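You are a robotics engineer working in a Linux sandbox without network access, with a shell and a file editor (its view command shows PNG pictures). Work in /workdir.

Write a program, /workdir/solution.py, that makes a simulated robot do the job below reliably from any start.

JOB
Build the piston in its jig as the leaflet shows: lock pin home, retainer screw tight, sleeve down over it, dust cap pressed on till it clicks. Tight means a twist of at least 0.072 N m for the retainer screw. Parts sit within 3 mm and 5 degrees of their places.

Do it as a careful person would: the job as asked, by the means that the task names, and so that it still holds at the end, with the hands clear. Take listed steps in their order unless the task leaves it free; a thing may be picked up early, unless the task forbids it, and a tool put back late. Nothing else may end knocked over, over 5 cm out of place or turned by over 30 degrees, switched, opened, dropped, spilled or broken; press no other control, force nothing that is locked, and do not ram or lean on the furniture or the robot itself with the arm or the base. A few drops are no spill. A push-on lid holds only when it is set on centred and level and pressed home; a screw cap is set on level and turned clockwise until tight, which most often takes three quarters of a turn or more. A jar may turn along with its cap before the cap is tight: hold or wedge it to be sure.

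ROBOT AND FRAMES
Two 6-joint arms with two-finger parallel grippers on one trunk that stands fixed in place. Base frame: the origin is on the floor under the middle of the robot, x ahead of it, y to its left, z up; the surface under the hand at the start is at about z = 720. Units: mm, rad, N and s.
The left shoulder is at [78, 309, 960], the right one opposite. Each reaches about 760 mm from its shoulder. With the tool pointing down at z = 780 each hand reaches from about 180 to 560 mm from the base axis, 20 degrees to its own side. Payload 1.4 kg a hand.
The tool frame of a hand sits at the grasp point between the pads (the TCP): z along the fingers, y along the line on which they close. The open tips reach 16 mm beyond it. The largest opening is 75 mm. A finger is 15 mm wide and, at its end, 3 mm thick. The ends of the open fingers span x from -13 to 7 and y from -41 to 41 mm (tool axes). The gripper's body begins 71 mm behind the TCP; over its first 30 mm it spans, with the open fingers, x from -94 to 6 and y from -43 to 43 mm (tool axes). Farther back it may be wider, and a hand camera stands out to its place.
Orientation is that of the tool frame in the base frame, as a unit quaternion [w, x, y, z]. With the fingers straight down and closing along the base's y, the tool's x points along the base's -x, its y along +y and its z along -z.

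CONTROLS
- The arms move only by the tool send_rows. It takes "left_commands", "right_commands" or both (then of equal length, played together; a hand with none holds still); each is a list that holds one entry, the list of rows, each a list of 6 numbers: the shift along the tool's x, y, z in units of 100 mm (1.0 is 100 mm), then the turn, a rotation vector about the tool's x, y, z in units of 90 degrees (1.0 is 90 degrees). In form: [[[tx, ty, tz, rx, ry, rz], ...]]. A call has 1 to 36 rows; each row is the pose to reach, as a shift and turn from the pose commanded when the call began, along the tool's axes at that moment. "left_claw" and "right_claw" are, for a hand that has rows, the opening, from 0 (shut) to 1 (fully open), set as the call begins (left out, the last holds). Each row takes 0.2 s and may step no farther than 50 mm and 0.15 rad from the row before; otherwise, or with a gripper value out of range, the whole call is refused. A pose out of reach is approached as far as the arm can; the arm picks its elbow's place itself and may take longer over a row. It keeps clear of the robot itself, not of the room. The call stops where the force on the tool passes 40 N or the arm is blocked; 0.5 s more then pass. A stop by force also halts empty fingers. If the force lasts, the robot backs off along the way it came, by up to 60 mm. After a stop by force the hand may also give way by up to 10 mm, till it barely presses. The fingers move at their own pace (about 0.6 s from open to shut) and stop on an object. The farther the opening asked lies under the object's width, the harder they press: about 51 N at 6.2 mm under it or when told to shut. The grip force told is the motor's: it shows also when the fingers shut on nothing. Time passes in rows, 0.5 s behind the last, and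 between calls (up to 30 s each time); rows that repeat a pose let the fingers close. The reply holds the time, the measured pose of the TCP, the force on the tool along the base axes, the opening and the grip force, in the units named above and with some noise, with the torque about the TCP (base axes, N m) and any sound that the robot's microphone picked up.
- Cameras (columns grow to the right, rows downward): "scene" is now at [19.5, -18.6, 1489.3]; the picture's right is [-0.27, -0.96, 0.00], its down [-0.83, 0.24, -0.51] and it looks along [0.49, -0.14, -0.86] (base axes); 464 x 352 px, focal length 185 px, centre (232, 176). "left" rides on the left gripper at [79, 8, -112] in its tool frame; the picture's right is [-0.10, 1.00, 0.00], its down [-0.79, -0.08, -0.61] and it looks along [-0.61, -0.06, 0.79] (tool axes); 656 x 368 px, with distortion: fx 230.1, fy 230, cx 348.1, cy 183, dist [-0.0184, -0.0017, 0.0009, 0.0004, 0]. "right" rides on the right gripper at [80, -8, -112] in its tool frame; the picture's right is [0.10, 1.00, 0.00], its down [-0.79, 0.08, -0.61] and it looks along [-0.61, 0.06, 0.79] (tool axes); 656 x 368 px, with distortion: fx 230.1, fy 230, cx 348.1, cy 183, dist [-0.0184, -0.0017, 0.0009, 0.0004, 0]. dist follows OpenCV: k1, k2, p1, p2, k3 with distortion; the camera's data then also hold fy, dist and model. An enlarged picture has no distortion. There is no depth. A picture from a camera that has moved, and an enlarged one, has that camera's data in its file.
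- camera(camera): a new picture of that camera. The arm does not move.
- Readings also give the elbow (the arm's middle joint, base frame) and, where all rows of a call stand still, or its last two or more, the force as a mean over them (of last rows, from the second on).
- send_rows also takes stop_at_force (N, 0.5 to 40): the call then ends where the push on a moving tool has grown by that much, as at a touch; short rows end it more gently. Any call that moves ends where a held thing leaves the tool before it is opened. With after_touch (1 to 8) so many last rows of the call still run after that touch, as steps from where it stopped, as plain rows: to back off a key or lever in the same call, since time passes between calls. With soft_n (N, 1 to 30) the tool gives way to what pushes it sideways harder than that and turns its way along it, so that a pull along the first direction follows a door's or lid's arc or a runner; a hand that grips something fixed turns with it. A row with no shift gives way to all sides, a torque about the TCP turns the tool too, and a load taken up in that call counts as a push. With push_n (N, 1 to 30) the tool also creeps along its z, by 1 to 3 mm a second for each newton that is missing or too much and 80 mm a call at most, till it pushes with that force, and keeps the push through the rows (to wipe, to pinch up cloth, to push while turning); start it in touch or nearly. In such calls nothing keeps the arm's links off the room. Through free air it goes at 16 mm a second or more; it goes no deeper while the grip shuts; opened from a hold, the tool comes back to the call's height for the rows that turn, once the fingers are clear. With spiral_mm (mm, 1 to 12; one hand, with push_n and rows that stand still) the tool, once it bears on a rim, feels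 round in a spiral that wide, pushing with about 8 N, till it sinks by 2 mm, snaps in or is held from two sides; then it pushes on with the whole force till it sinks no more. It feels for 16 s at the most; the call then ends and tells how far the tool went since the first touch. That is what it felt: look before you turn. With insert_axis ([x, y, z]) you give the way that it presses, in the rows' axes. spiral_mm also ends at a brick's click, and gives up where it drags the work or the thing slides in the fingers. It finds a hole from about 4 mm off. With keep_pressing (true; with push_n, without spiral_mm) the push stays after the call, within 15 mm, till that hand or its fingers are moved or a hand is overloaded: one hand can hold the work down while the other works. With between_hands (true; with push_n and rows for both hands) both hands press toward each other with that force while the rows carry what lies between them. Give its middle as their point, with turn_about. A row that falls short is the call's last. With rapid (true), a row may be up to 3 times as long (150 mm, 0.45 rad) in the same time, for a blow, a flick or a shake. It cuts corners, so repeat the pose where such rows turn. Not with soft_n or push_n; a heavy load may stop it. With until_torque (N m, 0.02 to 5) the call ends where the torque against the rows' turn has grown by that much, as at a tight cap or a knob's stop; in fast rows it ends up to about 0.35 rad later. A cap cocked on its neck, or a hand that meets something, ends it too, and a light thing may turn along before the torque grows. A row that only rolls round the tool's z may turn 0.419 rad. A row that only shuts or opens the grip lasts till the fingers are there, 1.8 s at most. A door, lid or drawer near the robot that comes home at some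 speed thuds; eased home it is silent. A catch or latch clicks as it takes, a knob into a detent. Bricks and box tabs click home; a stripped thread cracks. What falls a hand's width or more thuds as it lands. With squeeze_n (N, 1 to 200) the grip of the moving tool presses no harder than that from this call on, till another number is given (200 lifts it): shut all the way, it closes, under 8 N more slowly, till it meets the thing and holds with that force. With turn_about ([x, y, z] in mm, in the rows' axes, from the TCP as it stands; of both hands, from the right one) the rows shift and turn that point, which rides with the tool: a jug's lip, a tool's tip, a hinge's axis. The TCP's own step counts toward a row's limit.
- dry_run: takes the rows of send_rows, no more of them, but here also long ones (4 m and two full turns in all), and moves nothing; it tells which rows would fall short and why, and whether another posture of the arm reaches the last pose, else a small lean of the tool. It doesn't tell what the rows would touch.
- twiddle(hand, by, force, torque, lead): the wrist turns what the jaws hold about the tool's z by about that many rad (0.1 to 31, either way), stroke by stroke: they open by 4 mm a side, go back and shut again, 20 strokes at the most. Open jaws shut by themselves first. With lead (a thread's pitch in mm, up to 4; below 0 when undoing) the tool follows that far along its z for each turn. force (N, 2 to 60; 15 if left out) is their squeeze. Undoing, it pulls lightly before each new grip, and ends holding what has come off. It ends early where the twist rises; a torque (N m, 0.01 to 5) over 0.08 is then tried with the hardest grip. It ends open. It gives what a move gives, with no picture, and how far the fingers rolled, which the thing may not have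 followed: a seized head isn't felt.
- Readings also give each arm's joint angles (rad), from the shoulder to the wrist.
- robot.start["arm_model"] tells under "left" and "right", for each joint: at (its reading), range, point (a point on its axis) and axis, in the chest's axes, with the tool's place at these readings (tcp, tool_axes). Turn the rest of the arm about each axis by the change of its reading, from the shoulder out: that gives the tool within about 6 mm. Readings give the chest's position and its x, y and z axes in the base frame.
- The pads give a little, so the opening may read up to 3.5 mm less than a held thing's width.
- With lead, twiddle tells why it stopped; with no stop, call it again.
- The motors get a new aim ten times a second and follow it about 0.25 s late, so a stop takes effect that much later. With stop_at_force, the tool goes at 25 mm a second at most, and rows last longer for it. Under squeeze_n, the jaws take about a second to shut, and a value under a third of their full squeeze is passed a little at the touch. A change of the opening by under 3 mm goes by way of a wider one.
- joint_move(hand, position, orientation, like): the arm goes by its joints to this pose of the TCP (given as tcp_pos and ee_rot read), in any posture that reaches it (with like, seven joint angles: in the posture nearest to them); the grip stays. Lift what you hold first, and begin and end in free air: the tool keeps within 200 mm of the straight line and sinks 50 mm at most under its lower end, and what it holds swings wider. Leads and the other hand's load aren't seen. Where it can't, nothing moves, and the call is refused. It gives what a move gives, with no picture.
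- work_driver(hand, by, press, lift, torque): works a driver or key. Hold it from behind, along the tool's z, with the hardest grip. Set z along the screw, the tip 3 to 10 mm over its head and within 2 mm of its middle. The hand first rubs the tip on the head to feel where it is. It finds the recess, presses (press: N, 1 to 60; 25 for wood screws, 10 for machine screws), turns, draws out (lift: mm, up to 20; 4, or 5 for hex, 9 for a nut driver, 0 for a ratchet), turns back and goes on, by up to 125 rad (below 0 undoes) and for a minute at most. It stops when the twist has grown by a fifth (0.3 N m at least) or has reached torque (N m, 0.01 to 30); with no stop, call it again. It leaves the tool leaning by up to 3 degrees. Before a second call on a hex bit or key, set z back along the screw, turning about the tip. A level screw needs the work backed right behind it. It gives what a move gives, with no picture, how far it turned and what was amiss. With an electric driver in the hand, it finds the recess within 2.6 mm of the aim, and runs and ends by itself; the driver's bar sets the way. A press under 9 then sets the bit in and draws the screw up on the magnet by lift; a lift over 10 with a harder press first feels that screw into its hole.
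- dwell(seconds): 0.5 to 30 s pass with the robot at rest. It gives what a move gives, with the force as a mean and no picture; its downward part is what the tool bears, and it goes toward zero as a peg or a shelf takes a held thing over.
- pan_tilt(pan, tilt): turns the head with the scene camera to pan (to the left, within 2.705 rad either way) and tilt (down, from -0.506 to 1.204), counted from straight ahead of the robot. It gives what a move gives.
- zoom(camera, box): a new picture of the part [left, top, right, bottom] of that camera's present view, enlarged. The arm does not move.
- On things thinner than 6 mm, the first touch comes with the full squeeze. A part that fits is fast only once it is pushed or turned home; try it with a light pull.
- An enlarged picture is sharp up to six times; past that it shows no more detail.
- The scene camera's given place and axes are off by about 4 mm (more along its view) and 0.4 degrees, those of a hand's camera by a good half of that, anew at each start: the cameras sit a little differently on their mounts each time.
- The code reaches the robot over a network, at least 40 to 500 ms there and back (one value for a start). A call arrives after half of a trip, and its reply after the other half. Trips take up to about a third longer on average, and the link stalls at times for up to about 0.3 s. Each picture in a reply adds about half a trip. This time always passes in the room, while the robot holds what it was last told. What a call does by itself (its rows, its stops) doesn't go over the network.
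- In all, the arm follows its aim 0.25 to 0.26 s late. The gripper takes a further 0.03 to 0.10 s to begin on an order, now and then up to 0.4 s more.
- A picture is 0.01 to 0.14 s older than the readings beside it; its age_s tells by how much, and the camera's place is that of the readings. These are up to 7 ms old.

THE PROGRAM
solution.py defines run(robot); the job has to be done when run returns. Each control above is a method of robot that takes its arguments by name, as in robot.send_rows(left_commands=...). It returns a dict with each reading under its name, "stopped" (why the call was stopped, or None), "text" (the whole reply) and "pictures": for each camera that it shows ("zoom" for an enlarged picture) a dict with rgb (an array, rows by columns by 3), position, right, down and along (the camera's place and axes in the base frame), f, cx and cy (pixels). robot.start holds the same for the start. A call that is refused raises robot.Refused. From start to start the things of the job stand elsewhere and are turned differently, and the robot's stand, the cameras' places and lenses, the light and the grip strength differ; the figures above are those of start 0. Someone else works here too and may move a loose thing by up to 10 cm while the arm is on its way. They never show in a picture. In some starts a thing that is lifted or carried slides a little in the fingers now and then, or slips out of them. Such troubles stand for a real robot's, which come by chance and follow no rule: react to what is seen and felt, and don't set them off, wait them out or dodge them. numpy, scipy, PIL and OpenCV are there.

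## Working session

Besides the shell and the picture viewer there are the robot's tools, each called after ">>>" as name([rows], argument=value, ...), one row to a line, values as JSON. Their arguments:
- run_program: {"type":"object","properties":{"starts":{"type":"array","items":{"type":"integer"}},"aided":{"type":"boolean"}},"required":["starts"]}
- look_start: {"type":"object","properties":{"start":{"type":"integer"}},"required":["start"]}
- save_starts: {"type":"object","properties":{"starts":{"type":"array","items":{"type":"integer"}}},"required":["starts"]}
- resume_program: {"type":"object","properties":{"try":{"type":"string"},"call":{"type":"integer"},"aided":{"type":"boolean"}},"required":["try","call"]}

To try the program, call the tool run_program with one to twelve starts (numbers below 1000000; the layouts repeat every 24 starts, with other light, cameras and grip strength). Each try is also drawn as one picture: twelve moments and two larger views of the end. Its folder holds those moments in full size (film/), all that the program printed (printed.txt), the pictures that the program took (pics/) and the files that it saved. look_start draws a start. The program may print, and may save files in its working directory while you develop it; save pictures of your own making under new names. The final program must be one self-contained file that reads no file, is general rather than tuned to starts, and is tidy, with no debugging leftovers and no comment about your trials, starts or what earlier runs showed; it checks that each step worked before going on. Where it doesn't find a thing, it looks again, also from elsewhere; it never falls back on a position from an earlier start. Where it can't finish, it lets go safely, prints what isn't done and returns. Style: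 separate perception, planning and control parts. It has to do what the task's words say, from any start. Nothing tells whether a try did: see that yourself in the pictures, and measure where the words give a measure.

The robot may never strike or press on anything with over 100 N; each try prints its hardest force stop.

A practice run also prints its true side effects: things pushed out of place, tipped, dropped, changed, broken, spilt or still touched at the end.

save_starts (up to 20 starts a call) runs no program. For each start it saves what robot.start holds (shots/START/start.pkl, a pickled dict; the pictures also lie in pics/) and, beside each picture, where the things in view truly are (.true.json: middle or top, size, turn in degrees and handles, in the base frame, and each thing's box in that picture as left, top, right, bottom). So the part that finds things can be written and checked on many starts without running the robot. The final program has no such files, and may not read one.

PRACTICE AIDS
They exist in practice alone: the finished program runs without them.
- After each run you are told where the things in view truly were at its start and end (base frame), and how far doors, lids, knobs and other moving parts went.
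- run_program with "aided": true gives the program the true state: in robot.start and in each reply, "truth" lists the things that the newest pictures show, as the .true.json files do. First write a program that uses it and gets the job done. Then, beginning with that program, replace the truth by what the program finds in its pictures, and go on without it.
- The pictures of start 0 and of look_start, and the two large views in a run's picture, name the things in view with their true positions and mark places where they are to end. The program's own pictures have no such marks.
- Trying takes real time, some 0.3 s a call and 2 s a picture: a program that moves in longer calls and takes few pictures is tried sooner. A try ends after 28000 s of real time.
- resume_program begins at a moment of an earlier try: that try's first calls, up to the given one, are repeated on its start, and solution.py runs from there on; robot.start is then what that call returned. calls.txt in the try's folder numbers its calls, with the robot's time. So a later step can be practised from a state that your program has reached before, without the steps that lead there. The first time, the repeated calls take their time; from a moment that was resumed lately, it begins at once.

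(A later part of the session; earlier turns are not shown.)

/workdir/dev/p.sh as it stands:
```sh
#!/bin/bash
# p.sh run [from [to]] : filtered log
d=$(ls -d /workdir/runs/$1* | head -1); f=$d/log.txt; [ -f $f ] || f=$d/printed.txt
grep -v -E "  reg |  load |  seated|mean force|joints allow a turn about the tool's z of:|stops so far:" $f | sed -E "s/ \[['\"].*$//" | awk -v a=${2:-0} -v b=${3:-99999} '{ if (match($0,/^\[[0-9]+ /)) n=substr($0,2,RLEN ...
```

```bash
cd /workdir; cat src/50_arm.py; cat dev/harness.py
```

```text
# ======================================================================================================
# Control
# ======================================================================================================

OPEN = 75.0


def camera_pose(picture):
    axes = np.transpose([picture[key] for key in ("right", "down", "along")])
    return frame(Rotation.from_matrix(axes).as_matrix(), picture["position"])


class Arm:
    """An arm and its gripper. It keeps track of what was commanded, and allows for the joints' friction and droop."""

    BAND = np.array([0.22, 1.3, 0.7, 0.75, 0.65, 0.7]) * DEG
    RUN_UP = np.array([0.55, 0.7, 0.7, 1.0, 1.0, 1.0]) * DEG
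    JITTER = np.array([0.07, 0.13, 0.13, 0.17, 0.17, 0.08]) * DEG
    SHAKE = np.array([0, 0, 0, 1.6, 1.6, 2.0]) * DEG
    STIFFNESS = np.array([80, 80, 80, 5, 5, 5]) * 1e3

    def __init__(self, robot, side):
        start = robot.start
        self.robot, self.side = robot, side
        chest = frame(np.transpose(start["chest axes"]), start["chest position"])
        self.kinematics = Kinematics(start["arm_model"][side], chest)
        self.lens = {key: start["pictures"][side][key] for key in ("f", "cx", "cy")}
        self.lens["size"] = np.array(start["pictures"][side]["rgb"].shape[1::-1])
        self.droop, self.band, self.play = np.zeros(6), self.BAND.copy(), np.zeros(6)
        self.aim = None
        self.load, self.grip = None, None
        self.clicked = False
        self.reserved = []
        self.other = None
        self.given_mount = inv(self.read(start)) @ camera_pose(start["pictures"][side])
        self.model = ArmModel(self.kinematics, self.given_mount)

    def read(self, reply):
        """Takes in the readings of a reply; gives the tool's pose as read."""
        w, *xyz = reply[self.side + "_ee_rot"]
        T = frame(Rotation.from_quat([*xyz, w]).as_matrix(), reply[self.side + "_tcp_pos"])
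        self.q = self.kinematics.nearest(self.kinematics.from_readings(reply[self.side + "_joint angles"]), T)
        self.width = reply[self.side + "_gripper_width"]
        self.force = np.array(reply[self.side + "_force"])
        self.moment = np.array(reply[self.side + "_moment"])
        self.clicked |= any(sound in str(reply.get("heard")) for sound in ("snap", "click"))
        return T

    def read_camera(self, picture):
        """The camera's place in a picture shows whether the arm has crept since the last readings."""
        self.q = self.kinematics.nearest(self.q, camera_pose(picture) @ inv(self.given_mount))

    @property
    def is_empty(self):
        return self.width < 2

    @property
    def posture(self):
        """The joints' angles behind the play of their gears."""
        return self.q - self.play

    @property
    def tool(self):
        return self.model.tool(self.posture)

    @property
    def camera(self):
        return self.tool @ self.model.mount

    def reach_for(self, T):
        q = self.model.solve(T)
        if (self.kinematics.slack(q) < -0.02).any():
            raise Trouble(f"the {self.side} arm cannot reach there")
        return q

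    def jump(self, q):
        """Goes to a posture by the robot's own joint move, which also makes the command known again."""
        T = self.kinematics.pose(q + self.droop)
        x, y, z, w = Rotation.from_matrix(T[:3, :3]).as_quat()
        before = self.q
        self.read(self.robot.joint_move(hand=self.side, position=T[:3, 3].tolist(), orientation=[w, x, y, z],
                                        like=self.kinematics.to_readings(q + self.droop)))
        self.aim = q + self.droop
        self.play = np.clip(self.play + self.q - before, -self.model.SLACK, self.model.SLACK)

    def send(self, aims, opening=None, **options):
        """Commands the postures, one a row. Raises Trouble if the robot stops the call or the load is lost."""
        rows = [self.aim]
        for aim in aims:
            step = untwist(inv(self.kinematics.pose(rows[-1])) @ self.kinematics.pose(aim))
            rows += list(np.linspace(rows[-1], aim, int(max(norm(step[:3]) / 46, norm(step[3:]) / 0.135)) + 2)[1:])
        if opening is not None:
            options[self.side + "_claw"] = float(np.clip(opening / OPEN, 0, 1))
        for chunk in np.array_split(np.array(rows[1:]), (len(rows) + 34) // 36):
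            steps = untwist(inv(self.kinematics.pose(self.aim)) @ self.kinematics.pose(chunk))
            commands = [(steps / np.repeat([100, np.pi / 2], 3)).tolist()]
            reply = self.robot.send_rows(**{self.side + "_commands": commands}, **options)
            q = self.q
            for self.aim in chunk:
                moved = np.clip(q, self.aim - self.droop - self.band, self.aim - self.droop + self.band)
                q, self.play = moved, np.clip(self.play + moved - q, -self.model.SLACK, self.model.SLACK)
            self.read(reply)
            cut_short = reply["stopped"] or "out of reach" in reply["text"] and "out of reach"
            if cut_short:
                self.start_afresh(reply)
            if self.load and self.is_empty:
                raise Trouble(f"the {self.load} slipped out of the fingers")
            if cut_short:
                raise Stopped(f"the {self.side} arm was stopped: {cut_short}")

    def start_afresh(self, reply):
        """After a stop the robot has changed the commands of both arms; this makes them known again."""
        self.other.read(reply)
        for arm, q in ((self, self.q), (self.other, self.other.q)):
            arm.aim = q
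            with contextlib.suppress(self.robot.Refused):
                arm.jump(q)

    def aim_for(self, q, ways):
        """The command under which joints that come along these ways end at q; a way of 0 leaves a joint stuck."""
        return q + self.droop + ways * (self.band + self.model.SLACK) + (ways == 0) * self.play

    def strain(self, q, point, force):
        """By how much the joints give way when a point of the tool presses with that force."""
        return force @ self.kinematics.jacobian(q, point)[:3] / self.STIFFNESS

    def note_lag(self, goal, ways):
        """Learns droop and friction from where joints that came along these ways through free air have stopped."""
        lag = (goal - self.posture) * (ways != 0)
        lag *= np.where(abs(lag) > 2.5 * self.JITTER, 0.8, 0.45)
        band = np.clip(self.band + 0.4 * ways * lag, 0.5 * self.BAND, 1.8 * self.BAND)
        self.droop, self.band = self.droop + lag - ways * (band - self.band), band
        strain = self.aim - self.q
        self.droop = np.clip(self.droop, strain - 1.5 * self.band, strain + 1.5 * self.band)

    def follow(self, postures, speed=200.0, free=True, press=np.zeros(3), **options):
        """Moves through the postures at about that speed (mm/s), easing in and out; gives the joints' last ways.

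        free says that it touches nothing; press is a force that the fingertips keep up on the way.
        """
        path = np.vstack([self.posture, postures])
        legs = np.diff(path, axis=0)
        lengths = norm(legs * LEVERS, axis=1) + 1e-6
        along = np.r_[0, np.cumsum(lengths)]
        t = np.linspace(0, 1, int(along[-1] / (0.2 * speed) * 1.25) + 4)[1:]
        stations = along[-1] * (t - 0.1 * np.sin(2 * np.pi * t))
        leg = np.minimum(np.searchsorted(along, stations) - 1, len(legs) - 1)
        rows = path[leg] + legs[leg] * ((stations - along[leg]) / lengths[leg])[:, None]
        ways = np.sign(legs) * (abs(legs) * len(legs) > 0.6 * self.JITTER + 0.1 * DEG)
        strain = np.array([self.strain(q, 14 * Z, press) for q in rows]) if press.any() else 0
        self.send(self.aim_for(rows, ways[leg]) + strain, **options)
        if free:
            self.note_lag(path[-1], (abs(legs[-1]) * len(legs) > self.RUN_UP) * ways[-1])
        return ways[-1]

    def line(self, T, speed=60.0, free=True, **options):
        """Moves the tool straight to a pose."""
        start = self.tool
        poses = between(start, T, int(norm(T[:3, 3] - start[:3, 3]) / 15) + 1)[1:]
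        self.follow(self.reach_for(poses), speed, free, **options)

    def nudge(self, steps, ways):
        """Sets single joints anew: each backs off and creeps along its way to its goal, while the others stick."""
        ways = ways * (steps != 0)
        goal = self.posture + steps
        back = ways * np.maximum(self.RUN_UP + 2 * self.model.SLACK, ways * steps)
        aims = [self.aim_for(goal - back, -ways)] * 2 + list(self.aim_for(np.linspace(goal - back, goal, 7), ways))
        self.send(aims)
        self.note_lag(goal, ways)

    def lead_joint(self, point, way):
        """The joint that alone carries a point of the tool most nearly along a way, and its turn for each mm of it."""
        J = self.kinematics.jacobian(self.posture, point)[:3]
        lead = np.argmax(abs(way @ unit(J.T).T) * (norm(J, axis=0) > 120) + [0, 0.05, 0, 0, 0, 0])
        return lead, 1 / (way @ J[:, lead])

    def miss(self, T, point, way, gap, tolerance):
        """How far the tool is from standing a gap before the pose T on the lead joint's arc, and each joint's effect.

        Both count in units of the tolerance, which is a distance and an angle.
        """
        lead, rate = self.lead_joint(point, way)
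        now = self.model.tool(self.posture + np.eye(6)[lead] * rate * gap)
        J = self.kinematics.jacobian(self.posture, point)
        miss = np.r_[place(T, point) - place(now, point), rotation_vector(T[:3, :3] @ now[:3, :3].T)]
        weights = np.diag(1 / np.repeat(tolerance, 3))
        weights[:3, :3] -= np.outer(unit(J[:3, lead]), unit(J[:3, lead])) * (1 / tolerance[0] - 0.3)
        return weights @ miss, weights @ J

    def line_up(self, T, point, way, gap, tolerance, content=1.0, tries=10):
        """Sets the tool so that one joint alone can carry it into the pose T. Gives whether it had to move."""
        for attempt in range(tries):
            miss, J = self.miss(T, point, way, gap, tolerance)
            if max(norm(miss[:3]), norm(miss[3:])) < (1 + 0.06 * attempt if attempt else content):
                return attempt > 0
            if norm(miss[:3]) * tolerance[0] > 5 or norm(miss[3:]) * tolerance[1] > 2 * DEG:
                lead, rate = self.lead_joint(point, way)
                self.line(self.model.tool(self.reach_for(T) - np.eye(6)[lead] * rate * gap))
            else:
                along = way @ unit(self.kinematics.jacobian(self.posture, point)[:3].T).T
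                self.nudge(best_steps(J, miss, self.JITTER), np.where(abs(along) > 0.25, np.sign(along), 1))
        return True

    def advance(self, T, point, way, beyond=0.0, free=False):
        """Turns the lead joint alone, until a point of the tool is as far along the way as T has it, or beyond."""
        lead, rate = self.lead_joint(point, way)
        steps = np.eye(6)[lead] * rate * (self.behind(T, point, way) + beyond)
        goal = self.posture + steps
        self.send(self.aim_for(np.linspace(self.posture, goal, 7), np.sign(steps)))
        if free:
            self.note_lag(goal, np.sign(steps))

    def lean(self, T, point, force, shake=False, rows=5):
        """Goes for the pose T and, where a point of the tool is held up, presses there with that force and no other."""
        goal = self.reach_for(T)
        strain = self.strain(self.posture, point, force)
        ways = np.clip((goal - self.posture + strain) / (0.25 * DEG), -1, 1)
        aim = self.aim_for(goal, ways) + strain
        phases = np.arange(8)[:, None] * np.pi / 2 + [0, 0, 0, 0, 1.6, 0.8]
        self.send([*np.linspace(self.aim, aim, rows + 1)[1:], *(aim + self.SHAKE * np.sin(phases))[:8 * shake], aim])

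    def feed(self, T, point, way, limit, stride=9.0, enough=1.0, until_click=False):
        """Works a point of the tool along a way to the pose T. Where it sticks, it is pressed and urged onto the axis."""
        least, level, aside = self.behind(T, point, way), 0, np.zeros(3)
        forces = [0, 1.2, 2, 2, *np.geomspace(3, limit, 2 + round(limit / 5)), limit]
        for _ in range(45):
            if least < enough or level == len(forces) or until_click and self.clicked:
                break
            force = min(forces[level], limit)
            try:
                self.lean(shift(-way * max(least - (4 if level else stride), -1)) @ T, point, force * way + aside, level > 1)
            except Stopped:
                break
            off = place(T, point) - place(self.tool, point)
            gain = least - way @ off
            if gain > 1.5 or way @ off < enough:
                least, level, aside = way @ off, max(level - (gain > 7), 0), 0.3 * aside
            else:
                level += 1
                aside = aside + 0.3 * (off - way * (way @ off)) * (level > 1)
                aside *= min(1, 0.8 * max(force, 1) / max(norm(aside), 1e-6))

    def twist_felt(self, point, ways):
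        """The tool's twist about the upright through a point (N m): the mean of the reading and of what the joints' strain shows."""
        J = self.kinematics.jacobian(self.posture, point)[[0, 1, 2, 5]] / self.STIFFNESS / self.JITTER
        strain = (self.aim - self.q - self.droop - ways * self.band) / self.JITTER
        read = np.cross(self.tool[:3, :3] @ point, self.force)[2] - 1000 * self.moment[2]
        return (np.linalg.lstsq(J.T, strain, rcond=None)[0][3] + read) / 2000

    def behind(self, T, point, way):
        return way @ (place(T, point) - place(self.tool, point))

    def relax(self, **options):
        """Takes the strain out of the joints where they stand."""
        self.send(np.linspace(self.aim, self.q + self.droop, 4)[1:], **options)

    def set_jaws(self, opening, **options):
        self.send([self.q + self.droop] * 7, opening, **options)

    def open_wide(self):
        if self.width < OPEN - 1:
            self.set_jaws(OPEN)


def best_steps(J, miss, jitter):
    """The turns of at most four joints that are expected to leave the least of a miss."""
    best, least = None, np.inf
    for count in (1, 2, 3, 4):
        for chosen in map(list, itertools.combinations(range(6), count)):
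            steps = np.zeros(6)
            steps[chosen] = np.linalg.lstsq(J[:, chosen], miss, rcond=None)[0]
            left = np.sum((miss - J @ steps) ** 2) + np.sum((J * jitter)[:, chosen] ** 2)
            if left < least:
                best, least = steps, left
    return best
# ---- dev harness ----
import pickle,os,time,traceback,re
from PIL import Image
np.set_printoptions(precision=2,suppress=True,linewidth=170)
CAP=2600
import builtins
LOGF=[None]
def print(*a,**k):
    k.pop('flush',None); k.pop('file',None)
    if LOGF[0] is None: return builtins.print(*a,**k)
    builtins.print(*a,file=LOGF[0],flush=True,**k)
    t=' '.join(str(x) for x in a)
    if re.match(r'(rod|pin|seal|retainer|screw|sleeve|cap): |FAILED|MOUNTED|TIME UP|While|Traceback',t): builtins.print('[%d]'%PX.n,t[:150],flush=True)
class TimeUp(BaseException): pass
class Proxy:
    def __init__(s,robot): s.r=robot; s.start=robot.start; s.n=0; s.Refused=robot.Refused; s.truth={}; s.clock=0
    def __getattr__(s,k):
        if k.startswith('__'): raise AttributeError(k)
        def f(**a):
            out=getattr(s.r,k)(**a); s.n+=1; s.clock=out.get('clock',s.clock); s.last=out
            for t in out.get('truth') or []:
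                o=s.truth.get(t['name']); s.truth[t['name']]=t
                if o and 'driver' in t['name'] and {k:v for k,v in o.items() if k!='box'}!={k:v for k,v in t.items() if k!='box'}: print('   [reply %d] DRIVER'%s.n,{k:v for k,v in t.items() if k!='box'})
            if out.get('stopped') or out.get('heard') or 'out of reach' in out.get('text',''): print('   [reply %d]'%s.n,str(out.get('stopped'))[:110],'heard',out.get('heard'),'out of reach' in out.get('text',''),flush=True)
            if s.clock>CAP: raise TimeUp()
            return out
        return f
def plain(o,memo):
    if isinstance(o,Proxy): return ('proxy',)
    if isinstance(o,View): return ('view',o.rgb,o.focal,o.centre+.5,o.pose)
    for n,k in KINDS.items():
        if o is k.shape: return ('shape',n)
    if isinstance(o,dict): return ('dict',{k:plain(v,memo) for k,v in o.items()})
    if isinstance(o,(list,tuple)): return ('list' if isinstance(o,list) else 'tuple',[plain(v,memo) for v in o])
    if type(o).__name__ in globals() and hasattr(o,'__dict__') and type(o).__name__!='Rotation':
        if id(o) in memo: return ('ref',id(o))
        memo[id(o)]=1; return ('obj',type(o).__name__,id(o),plain(vars(o),memo))
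    return ('raw',o)
def unplain(p,memo,proxy):
    k=p[0]
    if k=='proxy': return proxy
    if k=='view': return View(*p[1:])
    if k=='shape': return KINDS[p[1]].shape
    if k=='dict': return {a:unplain(b,memo,proxy) for a,b in p[1].items()}
    if k in('list','tuple'): return (list if k=='list' else tuple)(unplain(v,memo,proxy) for v in p[1])
    if k=='ref': return memo[p[1]]
    if k=='obj':
        o=memo[p[2]]=object.__new__(globals()[p[1]]); vars(o).update(unplain(p[3],memo,proxy)); return o
    return p[1]
def save(label,job):
    pickle.dump((PX.n,plain(job,{})),open('ck_%s.pkl'%label,'wb')); print('== checkpoint',label,'call',PX.n,'t %.0f cpu %.0f'%(PX.clock,time.process_time()))
def restore(path):
    PX.n,p=pickle.load(open(path,'rb')); return unplain(p,{},PX)
def proxy(robot):
    global PX; PX=Proxy(robot); return PX
NV=[0]
def keep(view,things,label):
    NV[0]+=1; os.makedirs('v',exist_ok=True)
    pickle.dump(dict(rgb=view.rgb,f=view.focal,c=view.centre+.5,pose=view.pose,screens=plain(view.screens,{}),things=plain(list(things),{})),open('v/%03d_c%d_%s.pkl'%(NV[0],PX.n,label),'wb'))
_Fit=Fit.__init__
def wrap_method(cls,name,after):
    f=getattr(cls,name)
    def g(*a,**k):
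        r=f(*a,**k); after(r,*a,**k); return r
    setattr(cls,name,g)
def sd(info):
    return np.sqrt(np.diag(np.linalg.inv(info+1e-6*np.eye(6))))*np.repeat([1,1/DEG],3)
def show(T): return untwist(T)*np.repeat([1,1/DEG],3)
def log(*a): print('[%d %.0fs]'%(PX.n,PX.clock),*a,flush=True)
def before_method(cls,name,before):
    f=getattr(cls,name)
    def g(*a,**k):
        before(*a,**k); return f(*a,**k)
    setattr(cls,name,g)
LOOKS=[]
def instrument(views=True):
    wrap_method(Eyes,'look',lambda v,e,arm,*a: LOOKS.append((v,arm.side)))
    def flush(e,names,label,last=4):
        if views:
            for v,side in LOOKS[-last:]:
                th=[(e.bench.shapes[n],e.bench.poses[n]) for n in names if n in e.bench.poses]+[(e.bench.shapes[a.load],a.tool@a.grip) for a in e.arms if a.load]
                keep(v,th,label+'_'+side[0])
        LOOKS.clear()
    globals()['flush']=flush
    f0=Eyes.examine; s0=settle_on; SC=[]
    def so(*a,**k):
        r=s0(*a,**k); SC.append(round(r.score,2) if r else None); return r
    globals()['settle_on']=so
    def examine(e,arm,name,**a):
        T=e.bench.poses[name]; t=arm.tool; SC.clear(); r=f0(e,arm,name,**a); U=e.bench.poses[name]
        log('examine',name,arm.side,a or '',r and round(r.score,2),'at',e.bench.middle(name),U[:3,2],'moved',place(U,KINDS[name].middle)-place(T,KINDS[name].middle),'turn',rotation_vector(U[:3,:3]@T[:3,:3].T)/DEG,'dz %.1f'%(arm.tool-t)[2,3],'scores',np.array(SC))
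        LOOKS[-1][0].pose=arm.camera; flush(e,[name],('st_' if a else 'ex_')+name,1); return r
    Eyes.examine=examine
    def ins(r,e,arms,part):
        log('inspect',part.name,'score %.2f edges %.2f worst %.2f col %.2f'%(r.score,r.edges,r.worst,r.colour),show(inv(e.bench.seat(part))@r.pose),'misfit',e.bench.misfit(part)*[1,1,1/DEG]); flush(e,['jig',part.name],'done_'+part.name)
    wrap_method(Eyes,'gauge_stack',lambda r,e,arms: flush(e,['retainer'],'gauge',1))
    r0=Eyes.refine
    def refine(e,arm,name):
        T=e.bench.poses[name]; t=arm.tool; r=r0(e,arm,name); U=e.bench.poses[name]
        log('refine',name,'score %.2f seen %.2f'%(r.score,r.seen),'moved',place(U,KINDS[name].middle)-place(T,KINDS[name].middle),'turn',rotation_vector(U[:3,:3]@T[:3,:3].T)/DEG,'dz %.1f'%(arm.tool-t)[2,3])
        LOOKS[-1][0].pose=arm.camera; flush(e,[name],'rf_'+name,1); return r
    Eyes.refine=refine
    TW={}
    def tf(r,arm,p,ways):
        mz=(arm.moment+np.cross(-arm.tool[:3,:3]@p/1000,arm.force))[2]; TW.update(mz=mz,tw=-2*r-mz,w=arm.width,end=place(arm.tool,p))
    wrap_method(Arm,'twist_felt',tf)
    def tn(r,t,stroke):
        log('stroke',len(stroke),'met',r and round(r,3),*(['Mz %.3f tw %.3f w %.1f'%(TW['mz'],TW['tw'],TW['w']),'end',TW['end']-[*t.axis[:2],t.seat[2,3]]] if TW else []),'seat',t.seat[:2,3]-t.axis[:2]); TW.clear()
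    wrap_method(Tightening,'turn',tn)
    wrap_method(Eyes,'likely_poses',lambda r,e,v,n: (log('likely',n,[place(T,KINDS[n].middle).round().tolist() for T in r[:5]]),keep(v,[(e.bench.shapes[n],T) for T in r[:3]],'likely_'+n)))
    wrap_method(Eyes,'pick_out',lambda r,e,v,n: PX.clock>20 and (log('pick_out',n,*([e.bench.middle(n).round(),e.bench.poses[n][:3,2]] if n in e.bench.poses else [None])),keep(v,[(e.bench.shapes[n],e.bench.poses[n])] if n in e.bench.poses else [],'search_'+n)))
    wrap_method(Eyes,'survey',lambda r,e: log('survey',{n:e.bench.middle(n).round().tolist() for n in KINDS if n in e.bench.poses}))
    wrap_method(GraspPlanner,'choose_stroke',lambda r,g,*a: log('choose_stroke',r[0].side,len(r[1]),'tilt %d'%round(np.arccos(-r[1][0][2,2])/DEG)))
    wrap_method(Eyes,'inspect',ins)
    wrap_method(GraspPlanner,'choose_push',lambda m,g,part,seat: log('push',m.arm.side,'cost %.1f'%m.cost,'z',(seat@m.grasp)[:3,2],'y',(seat@m.grasp)[:3,1],'lever',g.leverage((seat@m.grasp)[None],seat)))
    def fl(fit,e,arm,views,*a):
        log('  load',arm.load,len(views),'edges',np.array([Fit.judge(v,e.bench.shapes[arm.load],fit.pose)[0] for v in views]),'change',show(fit.pose@inv(arm.tool@arm.grip))[3:],place(fit.pose,PARTS[arm.load].tip)-place(arm.tool@arm.grip,PARTS[arm.load].tip),'w %.1f'%arm.width)
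    wrap_method(Eyes,'fit_load',fl)
    wrap_method(Eyes,'follow_stack',lambda fit,e,name,views,*a,**k: fit and log('  seated',name,'edges',np.array([Fit.judge(v,e.bench.shapes[name],fit.pose)[0] for v in views]),'at',place(inv(e.bench.poses['jig']),fit.pose[:3,3]),'axis',(fit.pose[:3,2]@e.bench.poses['jig'][:3,:3])/DEG))
    wrap_method(Eyes,'register',lambda fit,e,arm,v: log('  reg',arm.side,'%.2f'%fit.edges,show(inv(e.bench.poses['jig'])@fit.pose)))
    wrap_method(Eyes,'check_grip',lambda r,e,arm: flush(e,[],'grip_'+arm.load,1))
    def me(r,e,arm,obs,part):
        flush(e,['jig',part.on],'me_'+part.name); T=inv(e.bench.seat(part))@arm.tool@arm.grip
        log('measure',part.name,'tip',place(T,part.tip)-part.tip,'axis',T[:2,2]/DEG,'spin %.1f'%(bearing(T[:3,0])/DEG))
    wrap_method(Eyes,'measure',me)
    wrap_method(Arm,'line_up',lambda r,arm,T,p,way,gap,tol,*a: log('line_up',r,'lead',arm.lead_joint(p,way)[0],'miss',arm.miss(T,p,way,gap,tol)[0]))
    wrap_method(Arm,'advance',lambda r,arm,T,p,way,*a,**k: log('advance',a,'off',place(arm.tool,p)-place(T,p),'rot',rotation_vector(arm.tool[:3,:3]@T[:3,:3].T)/DEG))
    wrap_method(Arm,'line',lambda r,arm,T,*a,**k: log('line',arm.side[0],'off',(arm.tool-T)[:3,3],'rot',rotation_vector(arm.tool[:3,:3]@T[:3,:3].T)/DEG))
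    wrap_method(Arm,'set_jaws',lambda r,arm,o,**k: log('jaws',arm.side[0],o,'->',arm.width))
    def ch(m,g,part):
        part=m.part; r=(m,m.seats); d=lambda T:'tilt %d slope %d'%(np.arccos(-T[2,2])/DEG*np.sign(-T[2,0]),abs(np.arcsin(T[2,1]))/DEG)
        log('choose',part.name,m.arm.side,'hold',part.holds.index(m.hold),'seat' if r[1] else 'TOPPLE' if m.topples else 'LAY','cost %.1f'%m.cost,'spare %d skew %d'%(m.opening-m.hold.width,m.skew/DEG),d(m.tool_on(g.bench.poses[part.name])),'|',d(m.goal@m.grasp))
    wrap_method(GraspPlanner,'choose',ch)
    wrap_method(Arm,'lean',lambda r,arm,T,p,F,*a,**k: log('  lean F %.1f'%norm(F),'off',place(arm.tool,p)-place(T,p),'rot',rotation_vector(arm.tool[:3,:3]@T[:3,:3].T)/DEG,'read',arm.force))
    wrap_method(Arm,'feed',lambda r,arm,T,p,way,*a,**k: log('feed',r,'left %.1f'%arm.behind(T,p,way)))
    def nl(arm,goal,ways):
        import sys
        with open('lag.txt','a') as f: f.write(' '.join([arm.side,sys._getframe(2).f_code.co_name]+['%.5f'%x for x in np.r_[arm.q,arm.aim,ways,goal-arm.posture,arm.droop,arm.band]])+'\n')
    before_method(Arm,'note_lag',nl)
```

```bash
cd /workdir; W=150 X="lean|line |line_up" dev/p.sh 031_start49 520 620 | head -50; echo ------; W=150 X="lean|line |line_up|advance|jaws r 21" dev/p.sh 031_start52 600 720 | head -50
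```

```text
[520 1346s] jaws r 21.0 -> 20.8
[520 1346s] stroke 15 met 0.112 Mz 0.136 tw 0.088 w 7.7 end [0.04 0.72 1.38] seat [0.54 1.39]
[524 1356s] advance (0.8,) off [1.59 1.1  1.12] rot [ 0.06 -0.19 -0.13]
[525 1358s] jaws r 0 -> 7.6
   [reply 526] stopped in row 23 (right hand): the held thing left the tool; the commanded pose is now the measured one heard None False
[529 1368s] jaws r 21.0 -> 21.2
[529 1368s] stroke 15 met None seat [0.82 0.97]
[533 1376s] advance (0.8,) off [2.56 2.54 1.01] rot [ 0.02 -0.34  1.07]
[534 1379s] jaws r 0 -> 7.2
[536 1384s] jaws r 21.0 -> 20.8
[536 1384s] stroke 7 met None seat [0.76 1.11]
screw: the screw does not come tight
[544 1405s] inspect screw score 0.43 edges 0.49 worst 0.28 col 0.98 [-0.48  0.36  0.04  0.28  0.29 -9.73] misfit [0.04 0.6  0.4 ]
[544 1405s] choose_stroke right 15 tilt 30
[544 1405s] choose_stroke right 7 tilt 20
[546 1424s] jaws r 21.0 -> 20.8
[554 1446s] advance (0.8,) off [-1.08 -0.06  1.1 ] rot [-0.02  0.28  0.44]
[555 1448s] jaws r 0 -> 7.2
[557 1458s] jaws r 21.0 -> 21.2
[557 1458s] stroke 15 met 0.165 Mz 0.227 tw 0.103 w 7.3 end [-3.64  3.44  0.39] seat [0.49 0.78]
[562 1471s] advance (0.8,) off [0.36 0.97 0.78] rot [0.01 0.14 1.66]
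[563 1473s] jaws r 0 -> 8.0
[565 1480s] jaws r 21.0 -> 21.3
[565 1480s] stroke 7 met 0.097 Mz 0.100 tw 0.095 w 7.4 end [-3.26 -0.67  0.39] seat [0.88 0.98]
[570 1490s] advance (0.8,) off [3.23 0.93 2.97] rot [ 0.37 -0.55  0.19]
[571 1492s] advance (1.5,) off [3.62 1.53 1.05] rot [ 0.36 -0.49  0.23]
[572 1494s] jaws r 0 -> 7.8
   [reply 573] stopped in row 13 (right hand): the held thing left the tool; the commanded pose is now the measured one heard None False
[576 1502s] jaws r 21.0 -> 20.7
[576 1502s] stroke 7 met None seat [0.85 1.06]
[581 1513s] advance (0.8,) off [2.78 0.76 0.66] rot [-0.52 -0.16  1.08]
[582 1515s] jaws r 0 -> 7.4
[584 1521s] jaws r 21.0 -> 21.5
[584 1521s] stroke 7 met 0.193 Mz 0.233 tw 0.154 w 7.5 end [-2.97 -0.8   0.83] seat [-0.02 -0.35]
[589 1531s] advance (0.8,) off [2.54 1.35 0.98] rot [0.11 0.2  0.14]
[590 1534s] jaws r 0 -> 7.6
[592 1539s] jaws r 21.0 -> 21.7
[592 1539s] stroke 7 met 0.136 Mz 0.141 tw 0.131 w 7.5 end [-2.45 -0.66  0.76] seat [ 0.21 -0.44]
[598 1550s] inspect screw score 0.59 edges 0.68 worst 0.67 col 0.98 [-0.75  0.08  0.11 -0.42  1.24 -9.72] misfit [0.11 0.75 1.31]
== checkpoint screw call 598 t 1550 cpu 157
== real 1968
[598 1550s] choose sleeve right hold 0 seat cost 2.4 spare 15 skew 0 tilt 24 slope 0 | tilt 25 slope 0
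[600 1568s] jaws r 75.0 -> 74.9
[602 1572s] examine sleeve right  0.47 at [461.14 111.15 746.53] [0. 0. 1.] moved [ 1.4  -0.22  0.  ] turn [-0.17  0.13 -1.6 ] dz -1.0 scores [0.47]
[605 1577s] refine sleeve score 0.68 seen 1.00 moved [ 0.48 -1.12  0.  ] turn [ 0.55 -0.26 -0.  ] dz 0.0
[607 1583s] advance (-0.3,) off [-1.65 -0.16 -1.17] rot [-0.05  0.5  -0.11]
[608 1586s] jaws r 0 -> 58.0
[616 1607s] measure sleeve tip [-4.64  3.52 40.73] axis [2.38 1.14] spin -49.9
------
[604 1568s] jaws r 0 -> 7.8
[606 1574s] stroke 7 met 0.097 Mz 0.103 tw 0.091 w 7.4 end [-0.46  0.03 -0.92] seat [0.24 1.49]
[613 1588s] jaws r 0 -> 7.6
[615 1595s] stroke 7 met 0.114 Mz 0.184 tw 0.044 w 7.4 end [-1.91 -0.05 -1.94] seat [-0.17  1.29]
[621 1608s] jaws r 0 -> 7.3
[623 1617s] stroke 15 met 0.162 Mz 0.171 tw 0.152 w 7.3 end [-3.81  1.8  -1.19] seat [-0.28  1.44]
[631 1635s] jaws r 0 -> 7.5
   [reply 632] stopped in row 11 (right hand): the held thing left the tool; the commanded pose is now the measured one heard None False
[635 1642s] stroke 7 met None seat [-0.03  1.72]
[640 1651s] jaws r 0 -> 7.4
   [reply 641] stopped in row 7 (right hand): the held thing left the tool; the commanded pose is now the measured one heard None False
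[644 1658s] stroke 7 met None seat [-0.18  1.48]
screw: the screw does not come tight
[651 1677s] inspect screw score 0.57 edges 0.66 worst 0.66 col 0.98 [ -0.75  -0.58   0.22  -1.16   0.97 -40.2 ] misfit [0.22 0.95 1.48]
[651 1677s] choose_stroke right 15 tilt 30
[651 1677s] choose_stroke right 7 tilt 10
[659 1708s] jaws r 0 -> 7.5
   [reply 660] stopped in row 16 (right hand): the held thing left the tool; the commanded pose is now the measured one heard None False
[663 1716s] stroke 15 met None seat [-0.11  1.26]
[670 1731s] jaws r 0 -> 7.2
[672 1737s] stroke 7 met 0.22 Mz 0.271 tw 0.169 w 7.2 end [-1.31  1.18 -2.4 ] seat [0.09 1.33]
[677 1747s] jaws r 0 -> 7.5
[679 1752s] stroke 7 met 0.198 Mz 0.230 tw 0.166 w 7.4 end [-1.32  2.27 -1.81] seat [0.18 1.35]
[685 1764s] jaws r 0 -> 7.6
[687 1770s] stroke 7 met 0.222 Mz 0.270 tw 0.173 w 7.5 end [-1.88  2.57 -1.85] seat [-0.02  1.4 ]
[694 1786s] inspect screw score 0.57 edges 0.65 worst 0.64 col 0.98 [ -0.35  -0.61  -0.37   0.17  -0.41 -40.21] misfit [-0.37  0.71  0.44]
== checkpoint screw call 694 t 1786 cpu 195
== real 1980
[694 1786s] choose sleeve left hold 0 seat cost 3.1 spare 15 skew 0 tilt 34 slope 0 | tilt 35 slope 0
[696 1802s] jaws l 75.0 -> 74.8
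[698 1808s] examine sleeve left  0.73 at [478.93 322.85 746.37] [-0.01 -0.    1.  ] moved [ 2.71 -2.34  0.  ] turn [ 0.45 -0.56  4.11] dz -2.7 scores 
[701 1814s] refine sleeve score 0.73 seen 1.00 moved [-0.67  0.69 -0.  ] turn [ 0.1  -0.08  0.  ] dz -0.4
[704 1822s] jaws l 0 -> 57.8
[713 1851s] measure sleeve tip [-1.51  2.09 48.87] axis [ 0.25 -0.36] spin -60.6
```

```bash
cd /workdir; W=170 X="lean|jaws|line_up" dev/p.sh 031_start55 120 230 | head -70
```

```text
[123 306s] measure rod tip [-0.48 -0.74  8.74] axis [0.69 0.05] spin 0.1
[126 314s] line l off [ 2.69 -1.85  4.85] rot [-0.53 -0.66 -0.07]
[130 314s] inspect rod score 0.43 edges 0.59 worst 0.55 col 0.87 [-0.43  0.41  0.15  0.19  0.05  0.06] misfit [0.15 0.59 0.2 ]
== checkpoint rod call 130 t 314 cpu 65
== real 357
[130 314s] choose sleeve left hold 0 LAY cost 4.0 spare 15 skew 0 tilt 25 slope 0 | tilt 25 slope 0
[134 333s] examine sleeve left  0.78 at [ 386.8  -151.7   745.94] [-0.  0.  1.] moved [-2.04 -0.33  0.  ] turn [-0.11 -0.08  0.02] dz 0.5 scores [0.78]
[135 336s] line l off [ 5.93 -8.42  9.38] rot [-1.97 -1.25  0.18]
[136 338s] line l off [ 1.3  -1.59  1.48] rot [-0.6  -0.28  0.09]
[137 338s] refine sleeve score 0.68 seen 1.00 moved [-0.92  0.3   0.  ] turn [-0.19  0.07 -0.  ] dz 0.5
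[138 340s] line l off [-0.25  1.89 -0.48] rot [0.34 0.25 0.16]
[140 344s] line l off [-0.54  0.46 -0.24] rot [ 0.02  0.07 -0.03]
[144 356s] line l off [-1.65 -0.95  2.21] rot [-0.29  0.6   0.31]
[147 362s] line l off [ 5.21 -2.17  5.6 ] rot [-0.26 -0.7  -0.08]
[147 362s] choose pin right hold 0 seat cost 6.3 spare 18 skew 0 tilt 33 slope 9 | tilt 36 slope 0
[150 373s] examine pin right  0.52 at [633.   -81.68 729.47] [ 0.7   0.7  -0.15] moved [0.34 1.51 0.04] turn [-3.03  3.38  2.6 ] dz -1.9 scores [0.47 0.52]
pin: the right arm cannot reach there
[157 380s] likely pin [[632.0, -84.0, 729.0]]
[159 391s] examine pin right {'fallen': True} 0.5 at [634.06 -85.19 729.47] [ 0.73  0.67 -0.14] moved [ 2.27 -1.4   0.16] turn [ 0.06 -0.07  1.96] dz -1.4 scores [0.5  0.
[159 391s] choose pin right hold 0 seat cost 5.8 spare 18 skew 0 tilt 42 slope 9 | tilt 50 slope 0
[161 401s] examine pin right  0.48 at [631.85 -83.81 729.47] [ 0.73  0.68 -0.07] moved [-2.21  1.38  0.  ] turn [ 2.76 -3.14  0.97] dz -0.9 scores [0.48 0.49]
[162 406s] line r off [-0.78 -0.84 -3.04] rot [-0.18  0.14 -0.1 ]
[163 407s] line r off [ 0.34 -0.03 -0.53] rot [-0.02  0.24 -0.01]
[164 407s] refine pin score 0.36 seen 0.54 moved [-0.67  0.26  0.  ] turn [ 0.22 -0.25 -0.16] dz 0.6
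[165 410s] line r off [0.97 0.26 0.38] rot [ 0.17 -0.1  -0.01]
[166 412s] advance (-0.3,) off [ 1.51 -1.18  1.2 ] rot [ 0.17 -0.12 -0.12]
[167 414s] advance (-0.3,) off [ 1.4  -0.79  1.2 ] rot [ 0.16 -0.14 -0.05]
[169 418s] line r off [ -5.52  -1.53 -11.83] rot [-0.37  1.49 -0.03]
[176 442s] measure pin tip [  3.81   1.37 -81.43] axis [4.73 1.62] spin -10.2
[177 448s] line r off [-20.95   1.08  -4.08] rot [0.39 4.43 1.09]
[178 450s] line r off [-20.6    0.12  -4.94] rot [0.09 4.39 1.31]
[179 451s] line r off [-19.49  -0.12  -4.27] rot [0.08 4.19 1.27]
[180 453s] line r off [-19.97  -0.37  -8.05] rot [-0.07  4.39  1.1 ]
[181 454s] line r off [-19.38  -0.92  -7.28] rot [-0.18  4.22  1.07]
[182 456s] line r off [-18.88  -1.41  -7.39] rot [-0.25  3.95  0.97]
   [reply 183] stopped in row 4 (right hand): the arm was blocked; the commanded pose is now the measured one heard None False
pin: the right arm was stopped: stopped in row 4 (right hand): the arm was blocked; the commanded pose is now the measured one
[189 477s] line r off [14.1  -8.14  5.02] rot [-0.1  -2.39 -1.51]
[192 484s] line r off [10.89 -0.83  7.34] rot [ 0.28 -2.44 -0.49]
[200 498s] likely pin [[650.0, -92.0, 729.0]]
[203 511s] examine pin right {'fallen': True} 0.52 at [651.45 -91.61 730.47] [ 0.77  0.63 -0.14] moved [1.35 0.39 1.02] turn [-3.09  4.07 -0.  ] dz -0.6 scores [0.31 0.27
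[203 511s] choose pin right hold 0 seat cost 6.3 spare 18 skew 0 tilt 42 slope 9 | tilt 50 slope 0
[205 520s] examine pin right  0.52 at [649.84 -90.95 730.47] [ 0.73  0.66 -0.17] moved [-1.61  0.66  0.  ] turn [-0.97  1.52  2.39] dz 3.2 scores [0.52 0.29]
[206 524s] line r off [ 2.21 -1.28  0.85] rot [ 0.04 -0.26 -0.31]
[207 526s] line r off [2.66 0.54 1.27] rot [ 0.21 -0.63 -0.04]
[208 526s] refine pin score 0.46 seen 1.00 moved [-0.52 -0.04  0.  ] turn [ 0.21 -0.22  0.06] dz -0.4
[209 528s] line r off [-0.99 -0.23 -0.39] rot [-0.1   0.04  0.09]
[211 532s] line r off [ -4.35  -1.87 -12.69] rot [-0.29  1.37 -0.08]
[219 561s] measure pin tip [  6.63  -5.36 -74.17] axis [-1.12 -2.23] spin -10.4
[220 567s] line r off [ 0.26  0.94 -1.33] rot [-0.12  0.18 -0.18]
[227 574s] measure pin tip [  4.71  -2.78 -61.62] axis [0.14 0.32] spin -10.3
[228 580s] advance (1.0,) off [-2.3   0.72  0.31] rot [ 0.09 -0.6   0.32]
[229 582s] advance (3.0,) off [-2.04  0.57  0.06] rot [-0.11 -0.41  0.25]
```

```bash
cd /workdir; cat src/22_kinematics.py; cat src/40_planner.py; sed -n 176,186p runs/031_start55/calls.txt | cut -c1-250
```

```text
class Kinematics:
    """One arm as its motors know it. Angles count from the posture with the upper arm up and the tool down."""

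    JOINTS = [0, 1, 3, 4, 5, 6]
    REST = np.array([0, 0, 1, 1, 1, 0]) * np.pi / 2
    AXES = np.array([Z, Y, Y, Y, X, Z])

    def __init__(self, model, chest):
        at, span, points, axes = (np.array(model[k])[self.JOINTS] for k in ("at", "range", "point", "axis"))
        T = chest
        for i in range(6):
            axis, point = unit(axes[i]), points[i].copy()
            axes[i], points[i] = T[:3, :3] @ axis, place(T, point)
            T = T @ shift(point) @ spin(axis, self.REST[i] - at[i]) @ shift(-point)
        self.sign = np.sign(np.sum(axes * self.AXES, 1))
        self.low, self.high = np.sort(self.sign[:, None] * (span - self.REST[:, None]), 1).T
        wrist = np.array([points[5, 0], 0, points[4, 2]])
        self.base = points[0] * [1, 1, 0]
        self.links = np.diff([self.base, *points[1:4], wrist], axis=0) * [1, 0, 1]
        self.reach = (place(T, model["tcp"]) - wrist) * [-1, 0, -1]

    def from_readings(self, joints):
        return self.sign * (np.array(joints)[self.JOINTS] - self.REST)

    def to_readings(self, q):
        return np.insert(self.sign * q + self.REST, 2, 0).tolist()

    def chain(self, q):
        """The tool's pose, and each joint's axis and a point on it; q may be a stack of postures."""
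        q = np.asarray(q, float)
        R, p = np.eye(3), self.base + np.zeros(q.shape[:-1] + (3,))
        axes, points = [], []
        for i in range(6):
            R = R @ rotation(q[..., i, None] * self.AXES[i])
            axes.append(R @ self.AXES[i])
            points.append(p)
            if i < 4:
                p = p + R @ self.links[i]
        R = R @ DOWN[:3, :3]
        return frame(R, p + R @ self.reach), np.stack(axes, -2), np.stack(points, -2)

    def pose(self, q):
        return self.chain(q)[0]

    def jacobian(self, q, point=(0, 0, 0)):
        """Shift of a point of the tool and turn of the tool (rows) for a turn of each joint (columns)."""
        T, axes, points = self.chain(q)
        return np.vstack([np.cross(axes, place(T, point) - points).T, axes.T])

    def solve(self, T):
        """The posture for a pose or for a stack of poses; NaN where the arm is too short."""
        R = T[..., :3, :3]
        wrist = T[..., :3, 3] - R @ self.reach - self.base
        swing = bearing(wrist)
        R = rotation(-swing[..., None] * Z) @ R @ DOWN[:3, :3]
        pitch = np.arctan2(R[..., 0, 2], R[..., 2, 2])
        yaw, roll = -np.arcsin(np.clip(R[..., 1, 2], -1, 1)), np.arctan2(R[..., 1, 0], R[..., 1, 1])
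        shoulder, upper, fore, neck = self.links[:, 2] + 1j * self.links[:, 0]
        span = wrist[..., 2] + 1j * norm(wrist[..., :2], axis=-1) - shoulder - neck * np.exp(1j * pitch)
        cosine = (abs(span) ** 2 - abs(upper) ** 2 - abs(fore) ** 2) / (2 * abs(upper * fore))
        elbow = np.arccos(np.where(abs(cosine) < 1, cosine, np.nan)) - np.angle(fore / upper)
        with np.errstate(invalid="ignore"):
            lift = np.angle(span / (upper + fore * np.exp(1j * elbow)))
        return np.stack([swing, lift, elbow, wrap(pitch - lift - elbow), yaw, roll], -1)

    def slack(self, q):
        """How far a posture keeps from the joints' ends, from a stretched elbow and from a locked wrist."""
        low = np.maximum(self.low, [-2.2, -9, -1.2, -9, -1.35, -9])
        high = np.minimum(self.high, [2.2, 9, 9, 9, 1.35, 9])
        return np.nan_to_num(np.minimum(q - low, high - q).min(-1), nan=-1)

    def nearest(self, q, T, weights=(12, 12, 12, 1200, 1200, 1200), trust=1500):
        """Joint angles refined by a reading of the tool's pose, which is finer than their own."""
        A, weights = self.pose(q), np.array(weights)
        miss = np.r_[T[:3, 3] - A[:3, 3], rotation_vector(T[:3, :3] @ A[:3, :3].T)] * weights
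        J = self.jacobian(q) * weights[:, None]
        return q + np.linalg.solve(J.T @ J + np.eye(6) * trust ** 2, J.T @ miss)
# ======================================================================================================
# Planning
# ======================================================================================================

LEVERS = np.array([500, 500, 400, 280, 280, 170])
ROOM = [Prism(shift([0, 0, 700]), [183, 450, 200]), Prism(shift([0, 0, 1200]), [60, 60, 400], 60),
        Prism(shift([900, 0, 900]), [100, 900, 400])]
FAR = 60.0


class Planner:
    """Finds postures and ways that keep the arms clear of the things, of the room and of each other."""

    def __init__(self, bench, arms):
        self.bench, self.arms = bench, arms
        self.random = np.random.default_rng(0)

    def load_balls(self, arm):
        if arm.load is None:
            return NO_BALLS
        skin = place(arm.grip, self.bench.shapes[arm.load].skin)
        return np.c_[skin, np.ones(len(skin))][::1 + len(skin) // 60]

    def taken_up_by(self, arm):
        """The balls that cover an arm where it is and where it is about to go."""
        spots, sizes = arm.model.balls(np.array([arm.posture, *arm.reserved]), arm.width, self.load_balls(arm))
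        return spots.reshape(-1, 3), np.tile(sizes, len(spots))

    def clearance(self, arm, q, opening=None, extra=None, but=(), alone=False):
        """For each posture, the least distance of arm, hand and load from all but the things in but (up to FAR)."""
        q = np.atleast_2d(q)
        least = np.full(len(q), -FAR)
        ok = self.within_range(arm, q)
        if ok.any():
            centres, radii = arm.model.balls(q[ok], arm.width if opening is None else opening,
                                             self.load_balls(arm) if extra is None else extra)
            gaps = np.minimum(centres[..., 2] - TABLE - radii, FAR)
            radii = np.broadcast_to(radii, gaps.shape)
            squares = (centres ** 2).sum(-1)
            for prism in self.bench.prisms(but) + ROOM:
                middle = prism.pose[:3, 3]
                near = squares - 2 * centres @ middle + middle @ middle < (norm(prism.half) + radii + gaps) ** 2
                near[:, :3] = False
                if near.any():
                    gaps[near] = np.minimum(gaps[near], prism.distance(centres[near]) - radii[near])
            least[ok] = gaps.min(1)
            if not alone:
                spots, sizes = self.taken_up_by(arm.other)
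                apart = np.sqrt(abs(squares[..., None] - 2 * centres @ spots.T + (spots ** 2).sum(1)))
                least[ok] = np.minimum(least[ok], (apart - sizes - radii[..., None]).min((1, 2)) - 10)
        return least

    def risk(self, arm, q, opening):
        """A cost for postures near to the things that a touch would upset; their places are known only from afar."""
        centres, radii = arm.model.balls(q, opening)
        prisms = self.bench.prisms([name for name in self.bench.poses if name not in ("driver", "leaflet")])
        gaps = np.min([(prism.distance(centres) - radii).min(1) for prism in prisms], 0, initial=FAR)
        return 4 * np.exp(-np.maximum(gaps, 0) / 5)

    @staticmethod
    def within_range(arm, q, slack=0.04):
        return arm.kinematics.slack(q) > slack

    def route(self, arm, goal, margin=25.0):
        """Postures that lead to the goal; close to both ends the margin shrinks to what is there."""
        ends = np.array([arm.posture, goal])
        poses, room = arm.model.tool(ends), self.clearance(arm, ends)
        nodes = np.vstack([ends, self.stopovers(arm, poses, margin)])
        lengths = norm((nodes[:, None] - nodes) * LEVERS, axis=2) + 30
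        checked = set()
        for _ in range(150):
            total, previous = dijkstra(lengths, indices=0, return_predecessors=True)
            if total[1] > 1e6:
                break
            stops = [1]
            while stops[0]:
                stops.insert(0, previous[stops[0]])
            for a, b in zip(stops, stops[1:]):
                if (a, b) not in checked:
                    q = np.linspace(nodes[a], nodes[b], int(lengths[a, b] / 14) + 2)
                    away = norm(arm.model.tool(q)[:, None, :3, 3] - poses[:, :3, 3], axis=2)
                    if (self.clearance(arm, q) < np.minimum(margin, (room - 1.5 + 0.25 * away).min(1))).any():
                        lengths[a, b] = lengths[b, a] = 1e7
                        break
                    checked.add((a, b))
            else:
                return nodes[stops[1:]]
        if margin > 15:
            return self.route(arm, goal, 14.0)
        raise NoWay(f"no free way for the {arm.side} arm")

    def stopovers(self, arm, ends, margin):
        """Free postures above and behind both ends of a way, and scattered between them."""
        random, count = self.random, 150
        inward = unit((arm.kinematics.base - ends[:, :3, 3]) * [1, 1, 0])
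        near = [shift(up * Z + back * inward[i]) @ ends[i] for i in (0, 1) for up, back in
                ((30, 0), (60, 0), (110, 0), (180, 0), (40, 40), (90, 60), (160, 90), (0, 60), (30, 130))]
        near += [T @ shift(-back * Z) for T in ends for back in (40, 90)]
        poses = between(ends[0], ends[1], count - 1)
        poses[:, :3, :3] = rotation(np.outer(random.normal(0, 0.4, count), Z)) @ poses[:, :3, :3]
        poses[:, :3, 3] += random.normal(0, 90, (count, 3)) + 60 * Z + 70 * inward.mean(0)
        q = arm.model.solve(np.vstack([near, poses]), 1)
        needed = np.r_[np.full(len(near), min(margin, 8)), np.full(count, margin + 5)]
        return q[self.clearance(arm, q) > needed][:70]

    def viewpoints(self, arm, target, distances, margin=25.0, lift=(12, 26), but=(), count=1500):
        """Free postures, and their cameras' places, from which the hand's camera sees a target past its fingers."""
        random = self.random
        wrist = random.uniform([-1.5, -1.0, -1.9], [0.3, 1.0, 1.9], (count, 3))
        R = spin(Z, bearing(target - arm.kinematics.base)) @ spin(Y, wrist[:, 0]) @ spin(X, wrist[:, 1]) @ spin(Z, wrist[:, 2]) @ DOWN
        aside, up = random.uniform(-0.3, 0.3, count), random.uniform(*lift, count) * DEG
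        seen_at = unit(np.c_[aside, -np.tan(up), np.ones(count)]) * random.uniform(*distances, (count, 1))
        q = arm.model.solve(shift(target) @ R @ shift(-place(arm.model.mount, seen_at)), 1)
        q = q[self.within_range(arm, q, 0.1)]
        q = q[self.clearance(arm, q) > margin]
        eyes = (arm.model.tool(q) @ arm.model.mount)[:, :3, 3]
        clear = ~self.things_hide(eyes, target, but) & ~self.arm_hides(arm.other, eyes, target)
        return q[clear], eyes[clear]

    def lookout(self, arm, target, but):
        """A posture from which a hand sees the target from low down and across the other hand's line of sight."""
        across = bearing(arm.other.camera[:3, 3] - target)
        for margin in (30, 18):
            q, eyes = self.viewpoints(arm, target, (165, 260), margin, but=but, count=3000)
            if len(q):
                way = unit(eyes - target)
                cost = 2 * np.cos(bearing(way) - across) ** 2 + 6 * (way[:, 2] - 0.42) ** 2 + norm(eyes - target, axis=1) / 120
                cost += 2 * np.maximum(way[:, 0] - 0.2, 0) + 0.15 / arm.kinematics.slack(q)
                return q[cost.argmin()]
        return None

    def overlook(self, target, distances, slope, but=()):
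        """The hand, and its posture, that sees a spot on the table from most nearly that slope; None for both if none does."""
        best = (0.7, None, None)
        for arm in self.arms:
            q, eyes = self.viewpoints(arm, target, distances, 35, but=but)
            cost = abs(unit(eyes - target)[:, 2] - np.sin(slope)) + 0.03 / arm.kinematics.slack(q)
            if len(q) and cost.min() < best[0]:
                best = cost.min(), arm, q[cost.argmin()]
        return best[1:]

    def things_hide(self, eyes, target, but=()):
        """For which of the eyes a thing stands before the target."""
        lines = target + unit(eyes - target)[:, None] * np.arange(12, 130, 8)[:, None]
        return np.any([prism.distance(lines).min(1) < 2 for prism in self.bench.prisms(but)], 0)

    @staticmethod
    def arm_hides(arm, eyes, target):
        ways = unit(eyes - target)
        spots, sizes = arm.model.balls(arm.posture, arm.width)
        along = np.clip(ways @ (spots - target).T, 0, norm(eyes - target, axis=1)[:, None])
        gaps = norm(target + along[..., None] * ways[:, None] - spots, axis=2) - sizes
        return ((gaps < np.minimum(6, 0.2 * along)) & (along > 4)).any(1)
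176 443.1 s zoom
177 448.0 s send_rows
178 449.7 s send_rows
179 451.3 s send_rows
180 453.0 s send_rows
181 454.4 s send_rows
182 455.9 s send_rows
183 457.9 s send_rows
184 458.8 s joint_move
185 459.7 s joint_move
186 466.3 s send_rows
```

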